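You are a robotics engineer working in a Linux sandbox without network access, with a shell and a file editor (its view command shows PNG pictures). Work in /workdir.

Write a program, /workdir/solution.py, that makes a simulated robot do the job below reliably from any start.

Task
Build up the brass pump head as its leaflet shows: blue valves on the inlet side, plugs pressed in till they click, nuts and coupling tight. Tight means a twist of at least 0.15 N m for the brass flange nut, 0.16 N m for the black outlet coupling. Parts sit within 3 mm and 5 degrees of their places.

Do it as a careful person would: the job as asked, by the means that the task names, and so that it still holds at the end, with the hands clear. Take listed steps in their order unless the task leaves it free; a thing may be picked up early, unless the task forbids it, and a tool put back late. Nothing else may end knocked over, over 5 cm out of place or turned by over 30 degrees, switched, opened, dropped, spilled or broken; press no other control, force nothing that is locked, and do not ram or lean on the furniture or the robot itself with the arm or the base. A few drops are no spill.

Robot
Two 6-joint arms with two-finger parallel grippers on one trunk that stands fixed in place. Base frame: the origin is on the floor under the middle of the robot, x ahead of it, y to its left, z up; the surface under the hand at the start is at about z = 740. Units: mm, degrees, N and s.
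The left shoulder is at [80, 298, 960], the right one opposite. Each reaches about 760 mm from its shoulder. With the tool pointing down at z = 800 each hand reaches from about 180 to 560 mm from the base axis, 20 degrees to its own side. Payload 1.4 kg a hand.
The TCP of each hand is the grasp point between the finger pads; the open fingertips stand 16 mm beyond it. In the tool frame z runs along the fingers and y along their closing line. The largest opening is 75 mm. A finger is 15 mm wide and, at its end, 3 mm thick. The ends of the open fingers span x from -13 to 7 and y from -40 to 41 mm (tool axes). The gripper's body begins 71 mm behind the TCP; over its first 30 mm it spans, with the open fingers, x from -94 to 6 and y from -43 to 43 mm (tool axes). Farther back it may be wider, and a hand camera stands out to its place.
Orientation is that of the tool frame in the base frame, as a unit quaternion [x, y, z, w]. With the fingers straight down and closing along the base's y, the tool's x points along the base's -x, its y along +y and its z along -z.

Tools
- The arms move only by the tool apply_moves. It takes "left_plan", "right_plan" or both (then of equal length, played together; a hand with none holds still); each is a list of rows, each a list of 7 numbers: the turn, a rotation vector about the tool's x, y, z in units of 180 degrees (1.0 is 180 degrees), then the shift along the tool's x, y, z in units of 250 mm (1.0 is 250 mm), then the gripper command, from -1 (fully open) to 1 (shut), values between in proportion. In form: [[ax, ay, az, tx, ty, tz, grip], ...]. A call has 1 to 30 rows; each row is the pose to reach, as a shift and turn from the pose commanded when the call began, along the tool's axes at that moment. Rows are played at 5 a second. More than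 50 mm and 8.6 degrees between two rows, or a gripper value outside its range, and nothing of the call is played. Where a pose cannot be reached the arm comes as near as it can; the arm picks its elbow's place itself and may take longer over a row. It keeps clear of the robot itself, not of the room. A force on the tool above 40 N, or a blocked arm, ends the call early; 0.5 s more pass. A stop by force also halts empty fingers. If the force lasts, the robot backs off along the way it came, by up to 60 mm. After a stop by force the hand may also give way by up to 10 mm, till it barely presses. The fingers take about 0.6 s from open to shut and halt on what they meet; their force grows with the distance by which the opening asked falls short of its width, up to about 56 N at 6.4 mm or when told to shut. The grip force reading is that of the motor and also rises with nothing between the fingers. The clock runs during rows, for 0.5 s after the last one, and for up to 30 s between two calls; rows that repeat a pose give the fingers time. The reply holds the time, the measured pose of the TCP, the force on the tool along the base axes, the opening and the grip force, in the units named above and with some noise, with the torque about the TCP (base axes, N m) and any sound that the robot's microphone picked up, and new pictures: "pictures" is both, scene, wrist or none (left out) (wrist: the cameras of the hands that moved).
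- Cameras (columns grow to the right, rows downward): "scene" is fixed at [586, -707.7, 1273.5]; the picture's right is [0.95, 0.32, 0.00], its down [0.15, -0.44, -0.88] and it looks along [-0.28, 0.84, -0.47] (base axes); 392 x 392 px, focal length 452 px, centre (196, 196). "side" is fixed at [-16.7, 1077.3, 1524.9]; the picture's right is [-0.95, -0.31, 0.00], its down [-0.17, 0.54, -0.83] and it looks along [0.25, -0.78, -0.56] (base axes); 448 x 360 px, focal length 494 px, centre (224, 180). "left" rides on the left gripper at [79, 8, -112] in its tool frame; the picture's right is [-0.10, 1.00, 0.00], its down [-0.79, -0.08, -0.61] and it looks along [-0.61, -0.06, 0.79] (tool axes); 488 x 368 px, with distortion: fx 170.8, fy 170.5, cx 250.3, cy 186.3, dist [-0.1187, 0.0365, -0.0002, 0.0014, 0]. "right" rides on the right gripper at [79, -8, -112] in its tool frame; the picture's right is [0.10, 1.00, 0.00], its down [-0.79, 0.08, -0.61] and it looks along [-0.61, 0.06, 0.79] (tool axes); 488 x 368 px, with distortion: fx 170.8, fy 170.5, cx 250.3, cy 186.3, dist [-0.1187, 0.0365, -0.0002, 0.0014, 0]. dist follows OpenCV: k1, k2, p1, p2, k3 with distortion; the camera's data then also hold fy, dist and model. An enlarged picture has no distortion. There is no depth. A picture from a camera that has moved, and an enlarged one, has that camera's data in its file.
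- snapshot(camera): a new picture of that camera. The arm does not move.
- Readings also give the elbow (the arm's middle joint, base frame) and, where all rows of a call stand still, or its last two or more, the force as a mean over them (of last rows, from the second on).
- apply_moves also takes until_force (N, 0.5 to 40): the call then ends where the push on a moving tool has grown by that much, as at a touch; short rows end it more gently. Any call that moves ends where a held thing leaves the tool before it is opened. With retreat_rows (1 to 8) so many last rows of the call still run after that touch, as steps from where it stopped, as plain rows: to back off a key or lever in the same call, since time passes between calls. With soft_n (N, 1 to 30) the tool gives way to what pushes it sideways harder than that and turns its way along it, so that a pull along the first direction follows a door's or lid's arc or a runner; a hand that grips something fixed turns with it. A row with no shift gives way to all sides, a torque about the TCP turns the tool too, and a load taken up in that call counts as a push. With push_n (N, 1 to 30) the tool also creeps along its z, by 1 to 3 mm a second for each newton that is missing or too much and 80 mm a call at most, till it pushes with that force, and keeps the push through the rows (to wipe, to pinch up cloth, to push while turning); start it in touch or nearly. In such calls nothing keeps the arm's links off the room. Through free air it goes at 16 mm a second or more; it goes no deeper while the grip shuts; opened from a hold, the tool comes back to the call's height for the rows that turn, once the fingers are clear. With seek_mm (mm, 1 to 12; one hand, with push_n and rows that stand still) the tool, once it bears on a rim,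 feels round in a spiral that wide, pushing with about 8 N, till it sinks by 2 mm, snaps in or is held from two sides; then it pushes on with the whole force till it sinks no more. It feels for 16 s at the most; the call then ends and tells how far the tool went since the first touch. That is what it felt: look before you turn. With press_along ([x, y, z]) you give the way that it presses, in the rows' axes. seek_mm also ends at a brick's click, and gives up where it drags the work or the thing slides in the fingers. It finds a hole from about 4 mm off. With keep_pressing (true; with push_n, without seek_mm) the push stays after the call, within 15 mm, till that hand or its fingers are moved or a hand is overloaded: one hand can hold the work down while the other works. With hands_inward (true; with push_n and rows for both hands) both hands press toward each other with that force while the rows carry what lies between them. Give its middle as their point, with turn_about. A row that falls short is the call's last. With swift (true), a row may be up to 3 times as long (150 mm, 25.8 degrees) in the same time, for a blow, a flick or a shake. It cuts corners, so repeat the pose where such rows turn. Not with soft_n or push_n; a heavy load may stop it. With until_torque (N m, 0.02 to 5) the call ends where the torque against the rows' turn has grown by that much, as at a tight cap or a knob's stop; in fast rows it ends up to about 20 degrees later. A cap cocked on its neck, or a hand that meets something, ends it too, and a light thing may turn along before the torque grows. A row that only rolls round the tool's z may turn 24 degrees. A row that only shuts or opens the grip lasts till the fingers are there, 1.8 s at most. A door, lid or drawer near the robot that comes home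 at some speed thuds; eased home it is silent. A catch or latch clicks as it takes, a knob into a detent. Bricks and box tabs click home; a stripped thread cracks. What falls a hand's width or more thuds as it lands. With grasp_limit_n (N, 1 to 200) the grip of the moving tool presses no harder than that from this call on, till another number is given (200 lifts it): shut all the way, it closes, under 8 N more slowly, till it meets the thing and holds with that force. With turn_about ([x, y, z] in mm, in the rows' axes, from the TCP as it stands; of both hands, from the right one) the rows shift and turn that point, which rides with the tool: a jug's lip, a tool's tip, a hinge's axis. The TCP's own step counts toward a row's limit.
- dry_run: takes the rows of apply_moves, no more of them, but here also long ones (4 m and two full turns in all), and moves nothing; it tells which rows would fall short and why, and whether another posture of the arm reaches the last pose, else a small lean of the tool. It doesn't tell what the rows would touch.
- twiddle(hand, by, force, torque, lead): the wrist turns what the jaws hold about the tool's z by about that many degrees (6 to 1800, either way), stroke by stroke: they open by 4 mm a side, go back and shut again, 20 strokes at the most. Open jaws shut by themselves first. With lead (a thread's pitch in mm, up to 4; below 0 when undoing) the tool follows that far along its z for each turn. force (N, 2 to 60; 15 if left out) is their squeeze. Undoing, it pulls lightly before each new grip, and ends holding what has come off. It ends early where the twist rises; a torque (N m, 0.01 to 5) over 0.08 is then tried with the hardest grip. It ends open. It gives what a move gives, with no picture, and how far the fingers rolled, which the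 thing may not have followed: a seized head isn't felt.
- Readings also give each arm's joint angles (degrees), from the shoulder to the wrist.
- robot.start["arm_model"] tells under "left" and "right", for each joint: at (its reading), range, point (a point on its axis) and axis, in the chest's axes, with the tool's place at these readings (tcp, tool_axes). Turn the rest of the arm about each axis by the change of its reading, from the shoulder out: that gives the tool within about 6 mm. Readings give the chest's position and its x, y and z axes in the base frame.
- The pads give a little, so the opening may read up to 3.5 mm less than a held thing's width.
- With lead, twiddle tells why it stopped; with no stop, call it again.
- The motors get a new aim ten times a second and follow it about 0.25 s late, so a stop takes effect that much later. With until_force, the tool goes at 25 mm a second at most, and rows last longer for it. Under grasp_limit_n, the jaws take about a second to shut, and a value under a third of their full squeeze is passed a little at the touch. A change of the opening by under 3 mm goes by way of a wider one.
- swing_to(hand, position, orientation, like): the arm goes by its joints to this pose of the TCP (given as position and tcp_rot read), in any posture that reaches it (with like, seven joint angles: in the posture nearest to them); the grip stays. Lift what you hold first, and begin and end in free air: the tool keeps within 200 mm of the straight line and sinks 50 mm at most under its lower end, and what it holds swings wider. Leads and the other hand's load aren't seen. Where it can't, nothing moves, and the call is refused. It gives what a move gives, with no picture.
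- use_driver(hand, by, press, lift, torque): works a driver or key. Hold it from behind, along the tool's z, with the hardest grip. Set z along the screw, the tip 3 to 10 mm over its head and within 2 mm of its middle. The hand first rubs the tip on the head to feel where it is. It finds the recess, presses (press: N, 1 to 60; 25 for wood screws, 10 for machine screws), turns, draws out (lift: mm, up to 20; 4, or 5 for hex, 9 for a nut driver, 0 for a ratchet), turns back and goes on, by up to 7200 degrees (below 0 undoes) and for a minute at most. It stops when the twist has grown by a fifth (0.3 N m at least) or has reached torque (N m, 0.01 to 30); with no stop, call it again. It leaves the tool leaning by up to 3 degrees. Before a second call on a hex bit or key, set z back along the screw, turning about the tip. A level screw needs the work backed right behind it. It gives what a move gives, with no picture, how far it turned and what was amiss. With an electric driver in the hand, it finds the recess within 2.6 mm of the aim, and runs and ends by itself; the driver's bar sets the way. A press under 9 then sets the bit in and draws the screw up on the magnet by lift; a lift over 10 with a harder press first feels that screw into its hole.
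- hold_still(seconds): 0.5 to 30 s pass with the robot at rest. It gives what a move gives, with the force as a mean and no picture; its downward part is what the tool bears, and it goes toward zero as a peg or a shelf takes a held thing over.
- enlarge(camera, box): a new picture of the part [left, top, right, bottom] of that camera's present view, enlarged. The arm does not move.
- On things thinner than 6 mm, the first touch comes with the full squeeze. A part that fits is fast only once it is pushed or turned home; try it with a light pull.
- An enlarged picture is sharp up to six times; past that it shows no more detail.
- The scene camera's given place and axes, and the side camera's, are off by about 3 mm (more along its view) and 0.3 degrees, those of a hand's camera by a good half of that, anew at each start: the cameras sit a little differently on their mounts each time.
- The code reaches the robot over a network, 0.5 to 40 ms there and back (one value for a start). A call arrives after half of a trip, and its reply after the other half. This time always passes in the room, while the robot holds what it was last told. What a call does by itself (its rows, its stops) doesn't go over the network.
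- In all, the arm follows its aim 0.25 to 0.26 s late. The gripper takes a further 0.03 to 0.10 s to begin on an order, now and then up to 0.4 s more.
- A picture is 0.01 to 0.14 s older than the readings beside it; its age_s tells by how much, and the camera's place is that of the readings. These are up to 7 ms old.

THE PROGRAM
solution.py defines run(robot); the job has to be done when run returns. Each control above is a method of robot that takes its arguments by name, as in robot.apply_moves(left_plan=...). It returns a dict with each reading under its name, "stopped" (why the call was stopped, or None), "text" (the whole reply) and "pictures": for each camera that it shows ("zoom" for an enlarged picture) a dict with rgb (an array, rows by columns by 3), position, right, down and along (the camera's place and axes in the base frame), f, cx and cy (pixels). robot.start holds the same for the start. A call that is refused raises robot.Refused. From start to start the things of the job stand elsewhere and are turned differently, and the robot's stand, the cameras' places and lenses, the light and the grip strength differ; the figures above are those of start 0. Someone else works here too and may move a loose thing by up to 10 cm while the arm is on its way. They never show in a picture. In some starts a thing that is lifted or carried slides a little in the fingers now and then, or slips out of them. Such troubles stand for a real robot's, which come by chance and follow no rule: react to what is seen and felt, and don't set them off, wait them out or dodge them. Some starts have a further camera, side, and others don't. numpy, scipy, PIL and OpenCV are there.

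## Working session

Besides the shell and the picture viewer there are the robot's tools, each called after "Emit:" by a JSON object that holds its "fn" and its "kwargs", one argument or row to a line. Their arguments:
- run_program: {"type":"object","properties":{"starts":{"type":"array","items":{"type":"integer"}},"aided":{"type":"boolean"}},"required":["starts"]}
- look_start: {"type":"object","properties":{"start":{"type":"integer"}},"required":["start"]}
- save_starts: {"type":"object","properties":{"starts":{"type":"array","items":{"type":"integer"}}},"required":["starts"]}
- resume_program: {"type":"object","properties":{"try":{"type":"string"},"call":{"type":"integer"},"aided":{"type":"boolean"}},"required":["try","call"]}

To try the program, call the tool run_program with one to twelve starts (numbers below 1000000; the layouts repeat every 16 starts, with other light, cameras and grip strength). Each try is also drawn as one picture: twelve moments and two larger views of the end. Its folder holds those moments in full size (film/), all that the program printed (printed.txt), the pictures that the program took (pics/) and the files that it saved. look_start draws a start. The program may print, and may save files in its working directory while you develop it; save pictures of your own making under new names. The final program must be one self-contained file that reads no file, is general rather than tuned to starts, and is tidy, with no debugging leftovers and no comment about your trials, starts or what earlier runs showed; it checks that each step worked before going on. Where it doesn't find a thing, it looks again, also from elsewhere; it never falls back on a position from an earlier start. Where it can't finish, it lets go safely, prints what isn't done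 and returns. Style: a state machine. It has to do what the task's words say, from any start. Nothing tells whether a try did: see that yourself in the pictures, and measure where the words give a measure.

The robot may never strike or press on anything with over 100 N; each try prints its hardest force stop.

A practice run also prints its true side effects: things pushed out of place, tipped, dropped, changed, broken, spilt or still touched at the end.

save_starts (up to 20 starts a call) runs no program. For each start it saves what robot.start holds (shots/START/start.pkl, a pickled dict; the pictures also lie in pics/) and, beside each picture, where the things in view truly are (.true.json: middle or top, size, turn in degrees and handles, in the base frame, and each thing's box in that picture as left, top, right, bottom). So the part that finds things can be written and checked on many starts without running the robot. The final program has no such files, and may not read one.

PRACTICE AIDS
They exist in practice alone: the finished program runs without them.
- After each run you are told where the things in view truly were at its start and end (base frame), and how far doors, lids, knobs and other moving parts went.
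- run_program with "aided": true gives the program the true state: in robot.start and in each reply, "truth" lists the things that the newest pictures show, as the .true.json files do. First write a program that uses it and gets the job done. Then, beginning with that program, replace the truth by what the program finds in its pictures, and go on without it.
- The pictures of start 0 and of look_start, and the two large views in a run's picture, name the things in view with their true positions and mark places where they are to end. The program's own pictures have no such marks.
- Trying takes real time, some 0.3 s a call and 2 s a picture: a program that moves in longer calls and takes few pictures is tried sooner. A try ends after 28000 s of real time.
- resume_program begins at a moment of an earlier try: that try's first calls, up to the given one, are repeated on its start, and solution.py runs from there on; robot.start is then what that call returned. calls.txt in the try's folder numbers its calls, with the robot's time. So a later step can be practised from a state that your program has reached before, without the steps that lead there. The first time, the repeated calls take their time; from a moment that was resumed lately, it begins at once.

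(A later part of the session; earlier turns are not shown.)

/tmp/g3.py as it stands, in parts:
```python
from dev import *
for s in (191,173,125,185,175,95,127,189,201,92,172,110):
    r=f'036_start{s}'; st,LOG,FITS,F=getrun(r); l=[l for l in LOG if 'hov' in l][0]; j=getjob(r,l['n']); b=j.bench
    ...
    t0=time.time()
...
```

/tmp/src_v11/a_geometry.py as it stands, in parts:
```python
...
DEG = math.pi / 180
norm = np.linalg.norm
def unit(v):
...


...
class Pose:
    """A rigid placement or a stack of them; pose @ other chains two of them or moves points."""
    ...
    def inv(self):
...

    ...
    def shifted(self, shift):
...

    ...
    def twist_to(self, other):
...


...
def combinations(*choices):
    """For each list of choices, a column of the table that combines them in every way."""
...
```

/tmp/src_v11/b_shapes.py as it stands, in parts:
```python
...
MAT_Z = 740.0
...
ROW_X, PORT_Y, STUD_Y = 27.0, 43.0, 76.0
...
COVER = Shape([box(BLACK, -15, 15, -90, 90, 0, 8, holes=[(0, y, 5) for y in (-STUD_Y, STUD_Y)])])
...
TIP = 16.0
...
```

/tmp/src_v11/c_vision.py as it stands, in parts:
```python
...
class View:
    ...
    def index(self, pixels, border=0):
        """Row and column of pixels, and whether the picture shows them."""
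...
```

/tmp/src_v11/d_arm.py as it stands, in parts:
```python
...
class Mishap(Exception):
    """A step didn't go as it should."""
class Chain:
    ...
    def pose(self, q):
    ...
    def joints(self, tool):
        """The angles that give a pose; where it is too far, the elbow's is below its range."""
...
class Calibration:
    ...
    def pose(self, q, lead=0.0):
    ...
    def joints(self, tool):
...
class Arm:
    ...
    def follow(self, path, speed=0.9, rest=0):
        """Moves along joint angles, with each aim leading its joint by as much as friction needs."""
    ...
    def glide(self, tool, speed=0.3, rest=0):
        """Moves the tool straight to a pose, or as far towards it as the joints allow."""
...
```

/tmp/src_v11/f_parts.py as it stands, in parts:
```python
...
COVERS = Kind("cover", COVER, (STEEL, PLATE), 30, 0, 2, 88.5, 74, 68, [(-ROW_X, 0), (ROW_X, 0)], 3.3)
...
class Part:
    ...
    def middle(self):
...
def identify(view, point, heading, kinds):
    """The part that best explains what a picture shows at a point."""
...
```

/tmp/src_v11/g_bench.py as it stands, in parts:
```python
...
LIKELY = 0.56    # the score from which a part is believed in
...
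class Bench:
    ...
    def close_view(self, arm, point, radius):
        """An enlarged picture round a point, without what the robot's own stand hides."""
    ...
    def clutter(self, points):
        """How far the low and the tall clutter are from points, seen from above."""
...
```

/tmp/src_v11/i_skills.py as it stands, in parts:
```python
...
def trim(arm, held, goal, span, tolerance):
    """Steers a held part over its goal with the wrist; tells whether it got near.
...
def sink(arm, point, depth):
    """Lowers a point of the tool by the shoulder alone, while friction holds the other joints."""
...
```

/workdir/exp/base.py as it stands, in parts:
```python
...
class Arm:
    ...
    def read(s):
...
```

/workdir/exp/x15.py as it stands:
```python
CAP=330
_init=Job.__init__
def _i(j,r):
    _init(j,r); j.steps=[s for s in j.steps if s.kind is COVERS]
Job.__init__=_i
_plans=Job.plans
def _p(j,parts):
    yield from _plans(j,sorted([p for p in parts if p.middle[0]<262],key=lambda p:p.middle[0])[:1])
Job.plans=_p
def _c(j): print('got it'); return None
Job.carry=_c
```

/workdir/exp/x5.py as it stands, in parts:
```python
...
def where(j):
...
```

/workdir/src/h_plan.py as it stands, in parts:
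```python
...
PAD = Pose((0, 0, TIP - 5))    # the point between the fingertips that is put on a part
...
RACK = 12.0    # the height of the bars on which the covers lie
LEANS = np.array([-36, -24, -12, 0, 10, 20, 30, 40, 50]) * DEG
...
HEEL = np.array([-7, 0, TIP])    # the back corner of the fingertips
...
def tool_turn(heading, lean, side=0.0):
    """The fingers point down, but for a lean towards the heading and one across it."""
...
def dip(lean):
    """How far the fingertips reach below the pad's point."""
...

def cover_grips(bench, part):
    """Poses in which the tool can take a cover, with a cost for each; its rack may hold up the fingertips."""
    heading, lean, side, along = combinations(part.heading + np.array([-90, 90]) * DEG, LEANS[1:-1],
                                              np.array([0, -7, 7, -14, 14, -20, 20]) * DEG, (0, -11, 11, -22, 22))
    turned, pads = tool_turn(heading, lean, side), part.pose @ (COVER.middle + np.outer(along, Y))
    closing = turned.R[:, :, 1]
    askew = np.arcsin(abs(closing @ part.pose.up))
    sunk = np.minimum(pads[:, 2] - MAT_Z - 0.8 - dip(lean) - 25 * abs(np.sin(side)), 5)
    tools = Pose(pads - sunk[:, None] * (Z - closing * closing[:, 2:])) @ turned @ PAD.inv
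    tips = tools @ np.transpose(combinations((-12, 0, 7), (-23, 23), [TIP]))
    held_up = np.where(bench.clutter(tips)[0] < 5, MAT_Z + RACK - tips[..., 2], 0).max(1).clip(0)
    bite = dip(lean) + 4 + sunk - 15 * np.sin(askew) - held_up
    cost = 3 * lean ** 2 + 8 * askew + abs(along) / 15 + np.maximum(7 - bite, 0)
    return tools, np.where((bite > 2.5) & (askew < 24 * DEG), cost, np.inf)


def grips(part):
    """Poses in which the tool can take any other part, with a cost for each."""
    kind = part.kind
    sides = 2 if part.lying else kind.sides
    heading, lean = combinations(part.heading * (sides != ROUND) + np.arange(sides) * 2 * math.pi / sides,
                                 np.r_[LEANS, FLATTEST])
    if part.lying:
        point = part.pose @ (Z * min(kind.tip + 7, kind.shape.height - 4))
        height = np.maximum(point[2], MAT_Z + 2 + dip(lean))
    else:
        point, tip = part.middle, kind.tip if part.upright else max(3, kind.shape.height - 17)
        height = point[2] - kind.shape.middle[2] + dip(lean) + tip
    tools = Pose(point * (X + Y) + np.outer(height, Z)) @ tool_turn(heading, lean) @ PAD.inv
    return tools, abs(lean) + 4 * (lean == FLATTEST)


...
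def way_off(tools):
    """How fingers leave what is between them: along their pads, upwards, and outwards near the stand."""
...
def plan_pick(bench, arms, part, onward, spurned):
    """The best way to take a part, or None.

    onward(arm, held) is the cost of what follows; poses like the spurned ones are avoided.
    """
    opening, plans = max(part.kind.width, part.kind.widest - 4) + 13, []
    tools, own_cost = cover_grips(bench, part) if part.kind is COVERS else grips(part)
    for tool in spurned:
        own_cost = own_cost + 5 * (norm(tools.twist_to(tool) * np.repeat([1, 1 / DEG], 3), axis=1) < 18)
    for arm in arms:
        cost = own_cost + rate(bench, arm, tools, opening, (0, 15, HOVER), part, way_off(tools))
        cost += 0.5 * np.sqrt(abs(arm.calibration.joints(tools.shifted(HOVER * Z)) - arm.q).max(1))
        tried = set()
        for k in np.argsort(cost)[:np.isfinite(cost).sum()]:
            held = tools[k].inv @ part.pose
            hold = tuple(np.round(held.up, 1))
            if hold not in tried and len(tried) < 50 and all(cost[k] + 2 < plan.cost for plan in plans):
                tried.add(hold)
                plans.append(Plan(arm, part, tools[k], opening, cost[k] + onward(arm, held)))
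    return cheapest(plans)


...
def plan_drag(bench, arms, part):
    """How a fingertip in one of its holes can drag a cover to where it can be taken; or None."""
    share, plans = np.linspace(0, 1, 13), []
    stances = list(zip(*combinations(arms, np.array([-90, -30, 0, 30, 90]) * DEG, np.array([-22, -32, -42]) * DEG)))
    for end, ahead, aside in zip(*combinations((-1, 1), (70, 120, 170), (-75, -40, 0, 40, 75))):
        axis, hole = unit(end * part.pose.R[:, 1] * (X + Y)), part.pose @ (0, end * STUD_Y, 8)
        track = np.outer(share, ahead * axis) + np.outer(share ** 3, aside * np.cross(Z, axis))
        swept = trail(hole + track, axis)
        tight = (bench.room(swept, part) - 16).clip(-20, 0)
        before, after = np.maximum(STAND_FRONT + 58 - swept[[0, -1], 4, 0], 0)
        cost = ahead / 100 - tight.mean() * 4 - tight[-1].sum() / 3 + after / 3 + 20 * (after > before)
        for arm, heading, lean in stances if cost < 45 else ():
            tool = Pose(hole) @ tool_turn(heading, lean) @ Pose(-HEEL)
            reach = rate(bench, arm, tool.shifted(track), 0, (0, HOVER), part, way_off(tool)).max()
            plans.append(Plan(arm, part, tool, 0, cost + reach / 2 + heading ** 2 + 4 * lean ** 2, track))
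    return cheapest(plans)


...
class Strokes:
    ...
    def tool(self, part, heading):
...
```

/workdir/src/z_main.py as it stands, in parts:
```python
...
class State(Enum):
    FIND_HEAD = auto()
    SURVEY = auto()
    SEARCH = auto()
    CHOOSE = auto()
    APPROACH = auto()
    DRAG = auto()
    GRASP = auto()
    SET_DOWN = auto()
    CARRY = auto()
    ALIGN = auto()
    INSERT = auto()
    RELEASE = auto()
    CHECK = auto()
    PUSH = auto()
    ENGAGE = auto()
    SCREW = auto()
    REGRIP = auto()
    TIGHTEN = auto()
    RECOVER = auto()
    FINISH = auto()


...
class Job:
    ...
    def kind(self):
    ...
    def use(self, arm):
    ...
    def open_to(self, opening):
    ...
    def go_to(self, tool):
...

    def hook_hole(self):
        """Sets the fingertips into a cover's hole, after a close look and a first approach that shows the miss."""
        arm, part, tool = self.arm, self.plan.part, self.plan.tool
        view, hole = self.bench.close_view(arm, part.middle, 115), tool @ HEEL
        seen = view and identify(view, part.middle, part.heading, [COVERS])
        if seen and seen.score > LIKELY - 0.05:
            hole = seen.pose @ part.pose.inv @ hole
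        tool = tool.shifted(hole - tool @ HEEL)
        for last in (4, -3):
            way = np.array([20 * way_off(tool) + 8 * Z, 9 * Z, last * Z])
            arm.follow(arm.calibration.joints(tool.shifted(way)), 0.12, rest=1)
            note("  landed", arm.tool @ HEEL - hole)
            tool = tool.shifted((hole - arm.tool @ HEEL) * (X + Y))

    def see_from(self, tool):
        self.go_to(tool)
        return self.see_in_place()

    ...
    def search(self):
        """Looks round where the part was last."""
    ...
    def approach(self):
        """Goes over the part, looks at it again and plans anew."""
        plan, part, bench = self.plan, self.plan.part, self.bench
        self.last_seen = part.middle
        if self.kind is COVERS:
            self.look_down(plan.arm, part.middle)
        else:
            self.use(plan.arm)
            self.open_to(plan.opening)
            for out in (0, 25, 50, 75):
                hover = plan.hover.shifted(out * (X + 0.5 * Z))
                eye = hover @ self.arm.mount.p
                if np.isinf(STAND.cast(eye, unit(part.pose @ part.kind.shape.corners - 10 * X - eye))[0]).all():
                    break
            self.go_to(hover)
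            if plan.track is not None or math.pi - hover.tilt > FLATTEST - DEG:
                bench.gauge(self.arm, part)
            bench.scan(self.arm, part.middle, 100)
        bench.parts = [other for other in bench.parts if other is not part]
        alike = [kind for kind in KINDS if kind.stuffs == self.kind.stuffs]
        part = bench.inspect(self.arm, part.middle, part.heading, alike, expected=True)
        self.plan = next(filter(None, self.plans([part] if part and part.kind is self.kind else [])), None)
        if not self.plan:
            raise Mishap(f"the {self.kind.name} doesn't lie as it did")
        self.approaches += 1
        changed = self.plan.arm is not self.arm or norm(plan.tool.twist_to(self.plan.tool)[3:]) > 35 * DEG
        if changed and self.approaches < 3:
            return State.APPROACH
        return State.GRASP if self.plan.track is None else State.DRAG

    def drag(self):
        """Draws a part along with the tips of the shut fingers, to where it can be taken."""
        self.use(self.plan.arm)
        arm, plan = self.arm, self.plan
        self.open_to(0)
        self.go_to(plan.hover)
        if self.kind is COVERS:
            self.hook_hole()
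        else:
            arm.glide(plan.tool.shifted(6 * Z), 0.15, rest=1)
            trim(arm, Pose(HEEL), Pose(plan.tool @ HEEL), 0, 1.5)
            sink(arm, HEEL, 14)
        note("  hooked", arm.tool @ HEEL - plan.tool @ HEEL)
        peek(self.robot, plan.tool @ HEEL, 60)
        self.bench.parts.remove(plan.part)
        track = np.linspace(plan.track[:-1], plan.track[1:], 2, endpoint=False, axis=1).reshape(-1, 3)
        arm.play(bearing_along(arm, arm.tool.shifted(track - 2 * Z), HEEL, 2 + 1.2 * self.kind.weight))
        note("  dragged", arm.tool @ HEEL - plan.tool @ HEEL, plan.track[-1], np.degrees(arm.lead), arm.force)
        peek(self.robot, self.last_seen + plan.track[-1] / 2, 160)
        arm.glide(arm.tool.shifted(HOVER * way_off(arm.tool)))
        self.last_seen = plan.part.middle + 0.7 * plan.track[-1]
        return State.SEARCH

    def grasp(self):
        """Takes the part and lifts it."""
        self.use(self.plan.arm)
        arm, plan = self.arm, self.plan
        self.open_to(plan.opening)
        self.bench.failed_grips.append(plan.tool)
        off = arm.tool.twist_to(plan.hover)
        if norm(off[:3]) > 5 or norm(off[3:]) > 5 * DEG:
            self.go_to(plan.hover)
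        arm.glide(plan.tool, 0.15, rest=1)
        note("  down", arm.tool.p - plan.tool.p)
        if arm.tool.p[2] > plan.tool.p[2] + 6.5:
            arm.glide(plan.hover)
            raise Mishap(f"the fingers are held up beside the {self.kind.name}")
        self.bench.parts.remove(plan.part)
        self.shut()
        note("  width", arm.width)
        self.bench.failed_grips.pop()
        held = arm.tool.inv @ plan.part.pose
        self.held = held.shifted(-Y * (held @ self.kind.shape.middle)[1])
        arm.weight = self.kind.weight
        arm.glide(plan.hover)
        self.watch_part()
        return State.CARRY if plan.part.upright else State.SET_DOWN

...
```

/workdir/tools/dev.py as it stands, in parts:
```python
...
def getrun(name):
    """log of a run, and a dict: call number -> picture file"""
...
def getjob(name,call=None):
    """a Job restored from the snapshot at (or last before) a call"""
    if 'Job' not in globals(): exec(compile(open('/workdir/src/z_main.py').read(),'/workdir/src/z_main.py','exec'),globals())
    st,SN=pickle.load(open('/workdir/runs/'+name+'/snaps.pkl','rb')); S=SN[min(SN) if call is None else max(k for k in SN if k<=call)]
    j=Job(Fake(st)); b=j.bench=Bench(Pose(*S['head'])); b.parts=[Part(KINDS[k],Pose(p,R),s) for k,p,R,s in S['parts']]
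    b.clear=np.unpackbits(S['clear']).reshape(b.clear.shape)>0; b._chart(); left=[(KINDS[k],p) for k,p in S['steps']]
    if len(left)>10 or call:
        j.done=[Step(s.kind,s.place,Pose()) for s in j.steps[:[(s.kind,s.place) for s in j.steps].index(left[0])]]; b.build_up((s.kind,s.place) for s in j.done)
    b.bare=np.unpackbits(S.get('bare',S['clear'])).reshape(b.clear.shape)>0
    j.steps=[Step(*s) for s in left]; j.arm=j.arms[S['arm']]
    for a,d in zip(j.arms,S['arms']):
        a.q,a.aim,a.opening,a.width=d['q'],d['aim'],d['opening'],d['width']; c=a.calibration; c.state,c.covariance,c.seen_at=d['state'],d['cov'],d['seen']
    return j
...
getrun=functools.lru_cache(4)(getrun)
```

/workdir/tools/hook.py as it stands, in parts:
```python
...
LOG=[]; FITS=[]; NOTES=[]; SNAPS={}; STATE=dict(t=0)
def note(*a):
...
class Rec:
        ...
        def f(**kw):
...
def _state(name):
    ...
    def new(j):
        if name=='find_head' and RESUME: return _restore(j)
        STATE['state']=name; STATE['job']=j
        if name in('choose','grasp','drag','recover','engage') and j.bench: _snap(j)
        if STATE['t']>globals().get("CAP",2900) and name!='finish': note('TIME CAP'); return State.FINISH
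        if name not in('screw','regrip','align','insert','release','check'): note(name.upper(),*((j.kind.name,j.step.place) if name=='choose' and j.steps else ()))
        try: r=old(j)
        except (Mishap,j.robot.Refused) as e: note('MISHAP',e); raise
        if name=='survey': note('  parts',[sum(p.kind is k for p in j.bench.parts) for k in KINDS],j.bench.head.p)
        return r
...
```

View /workdir/view/g3.png

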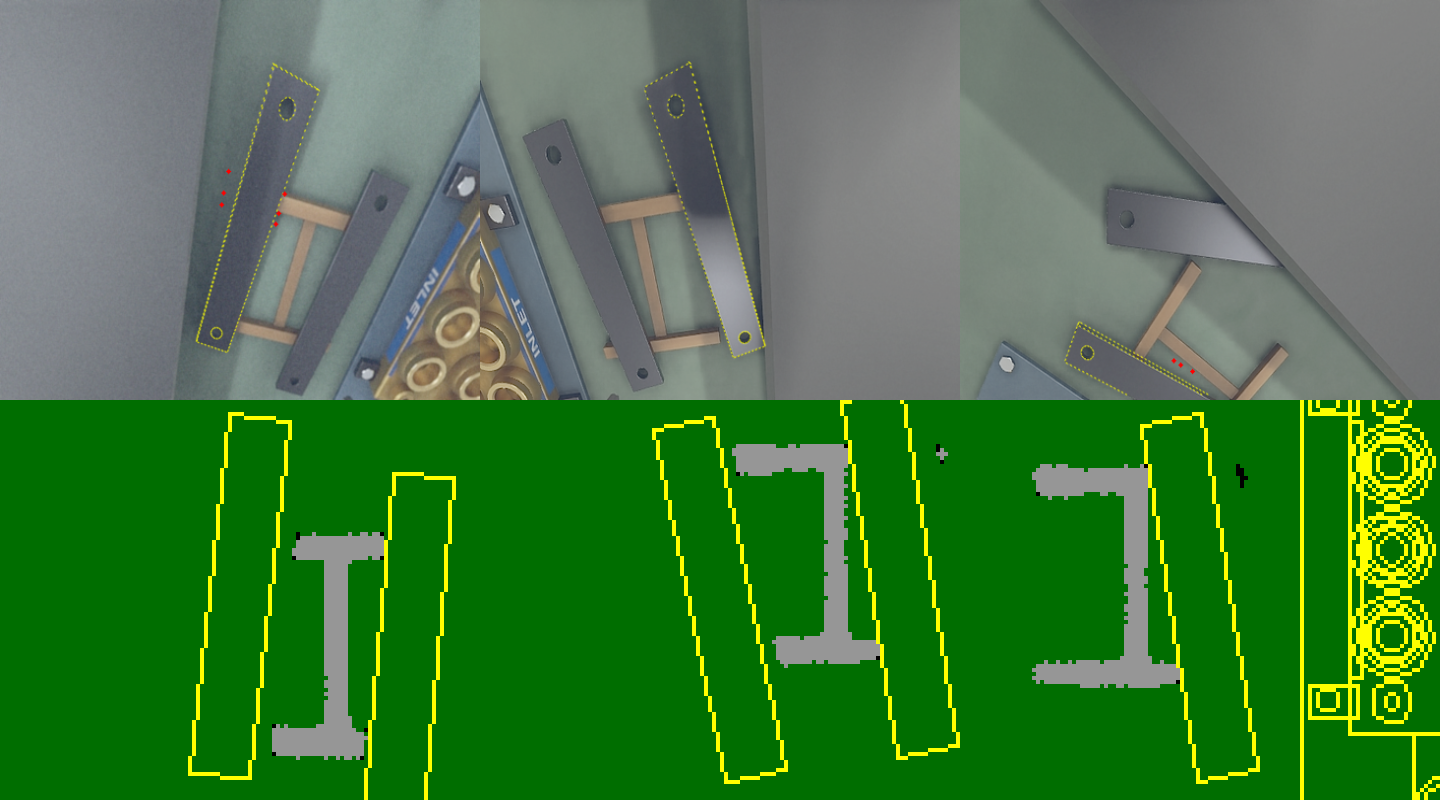

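```bash
cd /workdir && python3 - <<'E'
p='src/h_plan.py'; s=open(p).read()
a=s.index('def cover_grips'); b=s.index('def grips(part)')
s=s[:a]+'''def bite(cover, tools):
    """How far the higher of the two fingertips reaches below the top of a cover."""
    tips = [cover.pose.inv @ tools @ np.array([(-7, y, TIP), (7, y, TIP)]) for y in (-15, 15)]
    return COVER.height - np.array(tips)[..., 2].min(-1).max(0)


def cover_grips(bench, part):
    """Poses in which the tool can take a cover, with a cost for each; its rack may hold up the fingertips."""
    heading, lean, side, along = combinations(part.heading + np.array([-90, 90]) * DEG, LEANS[1:-1],
                                              np.array([0, -7, 7, -14, 14, -20, 20]) * DEG, (0, -11, 11, -22, 22))
    turned, pads = tool_turn(heading, lean, side), part.pose @ (COVER.middle + np.outer(along, Y))
    closing = turned.R[:, :, 1]
    askew = np.arcsin(abs(closing @ part.pose.up))
    sunk = np.minimum(pads[:, 2] - MAT_Z - 0.8 - dip(lean) - 25 * abs(np.sin(side)), 5)
    tools = Pose(pads - sunk[:, None] * (Z - closing * closing[:, 2:])) @ turned @ PAD.inv
    beside = tools @ np.transpose(combinations((-12, 0, 7), (-29, 29), [TIP]))
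    held_up = np.where(bench.clutter(beside)[0] < 4, MAT_Z + RACK - beside[..., 2], 0).max(1).clip(0)
    depth = bite(part, tools.shifted(np.outer(held_up, Z)))
    cost = 3 * lean ** 2 + 8 * askew + abs(along) / 15 + np.maximum(7 - depth, 0)
    return tools, np.where((depth > 2.5) & (askew < 24 * DEG), cost, np.inf)


'''+s[b:]
open(p,'w').write(s)
E
cat > /tmp/g9.py <<'E'
from dev import *
import re
for d in sorted(glob.glob(f'runs/036_*')):
    r=d[5:]; st,LOG,FITS,F=getrun(r); L=open(d+'/notes.txt').read().split('\n'); D=[i for i,x in enumerate(L) if 'DOWN' in x]
    for l,i in zip([l for l in LOG if 'hov' in l],D):
        P=Part(COVERS,Pose(*l['hov'][:2])); tool=Pose(*l['hov'][3:5])
        if abs((P.pose.inv@(tool@HEEL))[1])>60: continue
        off=np.array(list(map(float,re.search(r'DOWN \[(.*?)\]',L[i])[1].split())))
        print(r,l['n'],round(bite(P,tool),1),round(bite(P,tool.shifted(off)),1),L[i+1][-40:])
E
./py /tmp/g9.py; ./py /tmp/g3.py
```

```text
036_start110 190 6.6 6.0 [194 250s]   down [0.07 -0.36 0.62]
036_start125 70 8.7 1.2 [75 78s]   down [2.95 -0.84 8.1]
036_start127 95 6.2 6.2 [99 116s]   down [2.1 -2.07 -0.02]
036_start172 144 7.1 6.7 [148 194s]   down [-1.07 0.24 0.62]
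036_start173 79 7.6 -3.6 [83 96s]   down [5.94 0.46 11.73]
036_start173 128 6.6 5.1 [132 163s]   down [1.51 1.43 1.61]
036_start175 70 7.2 -2.4 [74 81s]   down [6.09 0.25 9.54]
036_start175 113 6.6 6.5 [117 140s]   down [2.96 -1.08 0.09]
036_start185 77 5.4 4.8 [81 89s]   down [1.53 0.72 1.43]
036_start189 68 8.3 7.0 [72 76s]   down [2.3 0.86 1.51]
036_start191 72 7.6 -3.6 [76 84s]   down [5.87 0.34 11.4]
036_start191 153 13.9 12.3 [157 196s]   down [0.89 -1.48 1.68]
036_start201 75 5.9 3.7 [79 83s]   down [-0.05 0.35 2.37]
036_start95 80 7.3 -0.7 [84 90s]   down [5.68 0.85 8.54]
036_start95 100 13.8 12.8 [104 112s]   down [2.69 0.15 1.11]
== 191 [ 196. -157.  752.] 5 h 12 old [ -0. -22.   2.] [-0.24 -0.05 -0.97]
   new right 9.9 pick [  0. -11.   5.] [-0.3   0.35 -0.89] 0.2
== 173 [ 205. -110.  752.] 4 h 174 old [  0. -22.   3.] [-0.26 -0.18 -0.95]
   new left 10.1 pick [ -0. -11.   5.] [-0.26 -0.47 -0.84] 0.2
== 125 [ 201. -108.  756.] 0 h 174 old [  1. -22.   2.] [-0.22  0.2  -0.96]
   new right 8.6 pick [  1. -11.   2.] [-0.26 -0.18 -0.95] 0.2
== 185 [208. -82. 752.] 5 h 4 old [0. 0. 5.] [-0.23 -0.19 -0.96]
   new left 9.2 pick [0. 0. 5.] [-0.23 -0.19 -0.96] 0.2
== 175 [ 198. -156.  752.] 5 h 12 old [ -0. -22.   3.] [-0.27  0.15 -0.95]
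   new right 1.9 drag [ -4. -76.  15.] [-0.37  0.   -0.93] 8.0
== 95 [ 193. -149.  752.] 5 h 12 old [  0. -22.   5.] [-0.3   0.35 -0.89]
   new right 11.6 pick [  1. -11.   6.] [-0.32  0.59 -0.74] 0.1
== 127 [ 186. -151.  745.] 0 h 12 old [ -5. -75.  15.] [-0.37  0.   -0.93]
   new right 2.5 drag [ -5. -75.  15.] [-0.37  0.   -0.93] 5.8
== 189 [ 198. -108.  755.] 0 h 173 old [ 0. -0.  2.] [-0.26 -0.18 -0.95]
   new right 8.7 pick [ 0. -0.  2.] [-0.26 -0.18 -0.95] 0.2
== 201 [203. -82. 752.] 5 h 4 old [0. 0. 5.] [-0.23 -0.19 -0.96]
   new left 8.6 pick [-0. 11.  4.] [-0.23 -0.19 -0.96] 0.2
== 92 [170.  41. 756.] 6 h 0 old [ -5. -77.  15.] [-0.37  0.   -0.93]
   new right 4.9 drag [ -5. -77.  15.] [-0.37  0.   -0.93] 5.4
== 172 [177.  47. 754.] 5 h 180 old [ 5. 77. 15.] [-0.37  0.   -0.93]
   new right 3.6 drag [ 5. 77. 15.] [-0.37  0.   -0.93] 6.0
== 110 [187.  31. 751.] 33 h -180 old [ -0. -76.  17.] [-0.37  0.   -0.93]
   new left 8.3 drag [ -0. -76.  17.] [-0.37  0.   -0.93] 6.2
```

```bash
cd /workdir && cat > /tmp/g10.py <<'E'
from dev import *
import inspect
src=open('/workdir/src/h_plan.py').read(); f=src[src.index('def cover_grips'):src.index('def grips(part)')]
import dev
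for name,g in (('base',f),('fine',f.replace('(0, -11, 11, -22, 22)','np.linspace(-22,22,9)')),
   ('fine+side',f.replace('(0, -11, 11, -22, 22)','np.linspace(-22,22,9)').replace('-20, 20]','-19, 19,-23,23]')),
   ('fine+side+lean',f.replace('(0, -11, 11, -22, 22)','np.linspace(-22,22,9)').replace('-20, 20]','-19, 19,-23,23]').replace('LEANS[1:-1]','LEANS'))):
    exec(g,dev.__dict__); print(name)
    for r,n in (('037_start191',68),('037_start175',74),('037_start173',84),('036_start175',70),('036_start191',72),('036_start95',80)):
        j=getjob(r,n); b=j.bench; part=min((p for p in b.parts if p.kind is COVERS),key=lambda p:p.middle[0])
        p=plan_pick(b,j.arms,part,j.seating_cost,[]) or plan_pick(b,j.arms,part,j.set_down_cost,[])
        print('  ',r,p and (p.arm.side,round(float(p.cost),1),(part.pose.inv@(p.tool@PAD.p)).round(),p.tool.R[:,2],round(float(bite(part,p.tool)),1)))
E
./py /tmp/g10.py
```

```text
base
   037_start191 ('right', 13.5, array([  1., -11.,   7.]), array([-0.37,  0.14, -0.92]), 2.6)
   037_start175 None
   037_start173 ('left', 9.6, array([-0.,  0.,  4.]), array([-0.26, -0.62, -0.74]), 8.2)
   036_start175 None
   036_start191 ('right', 9.9, array([  0., -11.,   5.]), array([-0.3 ,  0.35, -0.89]), 6.4)
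   036_start95 ('right', 11.6, array([  1., -11.,   6.]), array([-0.32,  0.59, -0.74]), 6.2)
fine
   037_start191 ('right', 11.2, array([  0., -17.,   6.]), array([-0.31,  0.59, -0.74]), 6.7)
   037_start175 ('right', 14.2, array([  1., -17.,   7.]), array([-0.39,  0.27, -0.88]), 2.9)
   037_start173 ('left', 9.6, array([-0.,  0.,  4.]), array([-0.26, -0.62, -0.74]), 8.2)
   036_start175 ('right', 14.3, array([  1., -17.,   7.]), array([-0.39,  0.27, -0.88]), 2.8)
   036_start191 ('right', 9.9, array([  0., -11.,   5.]), array([-0.3 ,  0.35, -0.89]), 6.4)
   036_start95 ('right', 11.4, array([  0., -17.,   6.]), array([-0.32,  0.59, -0.74]), 6.7)
fine+side
   037_start191 ('right', 11.2, array([  0., -17.,   6.]), array([-0.31,  0.59, -0.74]), 6.7)
   037_start175 ('right', 13.0, array([ 1., -6.,  6.]), array([-0.32, -0.07, -0.95]), 2.7)
   037_start173 ('left', 9.6, array([-0.,  0.,  4.]), array([-0.26, -0.62, -0.74]), 8.2)
   036_start175 ('right', 13.0, array([  1., -11.,   6.]), array([-0.35,  0.14, -0.92]), 3.1)
   036_start191 ('right', 9.9, array([  0., -11.,   5.]), array([-0.3 ,  0.35, -0.89]), 6.4)
   036_start95 ('right', 11.4, array([  0., -17.,   6.]), array([-0.32,  0.59, -0.74]), 6.7)
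fine+side+lean
   037_start191 ('right', 11.2, array([  0., -17.,   6.]), array([-0.31,  0.59, -0.74]), 6.7)
   037_start175 ('right', 13.0, array([ 1., -6.,  6.]), array([-0.32, -0.07, -0.95]), 2.7)
   037_start173 ('left', 9.6, array([-0.,  0.,  4.]), array([-0.26, -0.62, -0.74]), 8.2)
   036_start175 ('right', 13.0, array([  1., -11.,   6.]), array([-0.35,  0.14, -0.92]), 3.1)
   036_start191 ('right', 9.9, array([  0., -11.,   5.]), array([-0.3 ,  0.35, -0.89]), 6.4)
   036_start95 ('right', 11.4, array([  0., -17.,   6.]), array([-0.32,  0.59, -0.74]), 6.7)
```

```bash
cd /workdir && python3 - <<'E'
p='src/h_plan.py'; s=open(p).read()
s=s.replace('''    heading, lean, side, along = combinations(part.heading + np.array([-90, 90]) * DEG, LEANS[1:-1],
                                              np.array([0, -7, 7, -14, 14, -20, 20]) * DEG, (0, -11, 11, -22, 22))
''','''    heading, along, lean, side = combinations(part.heading + np.array([-90, 90]) * DEG, np.linspace(-22, 22, 9),
                                              LEANS[1:-1], np.array([0, -7, 7, -14, 14, -20, 20]) * DEG)
''')
s=s.replace('''    for tool in spurned:
        own_cost = own_cost + 5 * (norm(tools.twist_to(tool) * np.repeat([1, 1 / DEG], 3), axis=1) < 18)
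''','''    failures = sum(norm(tools.twist_to(tool) * np.repeat([1, 1 / DEG], 3), axis=1) < 18 for tool in spurned)
    own_cost = own_cost + np.where(failures < 3, 5 * failures, np.inf)
''')
s=s.replace('''        axis, hole = unit(end * part.pose.R[:, 1] * (X + Y)), part.pose @ (0, end * STUD_Y, 8)
        track = np.outer(share, ahead * axis) + np.outer(share ** 3, aside * np.cross(Z, axis))
''','''        axis, hole = unit(end * part.pose.R[:, 1] * (X + Y)), part.pose @ (0, end * STUD_Y, COVER.height)
        track = (np.outer(share, ahead * axis) + np.outer(share ** 3, aside * np.cross(Z, axis))
                 + np.outer(np.minimum(3 * share, 1), (MAT_Z + COVER.height - hole[2]) * Z))
''')
open(p,'w').write(s)

p='src/z_main.py'; s=open(p).read()
a=s.index('    def hook_hole(self):'); b=s.index('    def see_from(self')
s=s[:a]+s[b:]
a=s.index('        return State.GRASP if self.plan.track is None else State.DRAG'); b=s.index('        note("  hooked"')
s=s[:a]+'''        if self.plan.track is None:
            return State.GRASP
        self.use(self.plan.arm)
        self.open_to(0)
        self.go_to(self.plan.hover)
        return State.HOOK if self.kind is COVERS else State.RAKE

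    def hook(self):
        """Sets the fingertips into a cover's hole, after a close look and a first descent that shows the miss."""
        arm, part = self.arm, self.plan.part
        view = self.bench.close_view(arm, part.middle, 115)
        seen = view and identify(view, part.middle, part.heading, [COVERS])
        if seen and seen.score > LIKELY - 0.05:
            part.pose = seen.pose
            self.plan = plan_drag(self.bench, [arm], part) or self.plan
            self.go_to(self.plan.hover)
        tool = self.plan.tool
        for lowest in (4, -3):
            descent = np.array([20 * way_off(tool) + 8 * Z, 9 * Z, lowest * Z])
            arm.follow(arm.calibration.joints(tool.shifted(descent)), 0.12, rest=1)
            note("  landed", arm.tool @ HEEL - self.plan.tool @ HEEL)
            tool = tool.shifted((self.plan.tool @ HEEL - arm.tool @ HEEL) * (X + Y))
        return State.DRAG

    def rake(self):
        """Lays the fingertips over a part that is too far off."""
        arm, tool = self.arm, self.plan.tool
        arm.glide(tool.shifted(6 * Z), 0.15, rest=1)
        trim(arm, Pose(HEEL), Pose(tool @ HEEL), 0, 1.5)
        sink(arm, HEEL, 14)
        return State.DRAG

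    def drag(self):
        """Draws the part along with the tips of the shut fingers, to where it can be taken."""
        arm, plan = self.arm, self.plan
'''+s[b:]
s=s.replace("    DRAG = auto()\n","    HOOK = auto()\n    RAKE = auto()\n    DRAG = auto()\n")
s=s.replace('''        if arm.tool.p[2] > plan.tool.p[2] + 6.5:
            arm.glide(plan.hover)
            raise Mishap(f"the fingers are held up beside the {self.kind.name}")
''','''        if self.kind is COVERS and bite(plan.part, arm.tool) < 1.5:
            arm.glide(plan.hover)
            raise Mishap("the fingers don't get down beside the cover")
''')
open(p,'w').write(s)
E
./py /tmp/g3.py | grep new; grep -n "def height\|self.height" src/b_shapes.py; python3 tools/build.py exp/x15.py
```

```text
   new right 9.9 pick [  0. -11.   5.] [-0.3   0.35 -0.89] 0.3
   new left 10.1 pick [ -0. -11.   5.] [-0.26 -0.47 -0.84] 0.3
   new right 8.5 pick [ 1. -6.  2.] [-0.26 -0.18 -0.95] 0.4
   new left 9.2 pick [0. 0. 5.] [-0.23 -0.19 -0.96] 0.4
   new right 14.3 pick [  1. -17.   7.] [-0.39  0.27 -0.88] 0.3
   new right 11.4 pick [  0. -17.   6.] [-0.32  0.59 -0.74] 0.3
   new right 2.5 drag [ -5. -75.  15.] [-0.37  0.   -0.93] 8.3
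   new right 8.2 pick [ 1. -6.  1.] [-0.24  0.03 -0.97] 0.4
   new left 8.6 pick [-0. 11.  4.] [-0.23 -0.19 -0.96] 0.4
   new right 5.0 drag [ -5. -77.  15.] [-0.37  0.   -0.93] 7.0
   new right 3.7 drag [ 5. 77. 15.] [-0.37  0.   -0.93] 6.4
   new left 8.6 drag [ -1. -74.  16.] [-0.32 -0.19 -0.93] 7.0
98:        self.height = self.corners[:, 2].max()
built ['exp/x15.py'] 2327
```

```bash
cd /workdir && sed -i "s/name in('choose','grasp','drag','recover','engage')/name in('choose','grasp','hook','rake','recover','engage')/" tools/hook.py && python3 tools/build.py exp/x15.py
```

```text
built ['exp/x15.py'] 2327
```

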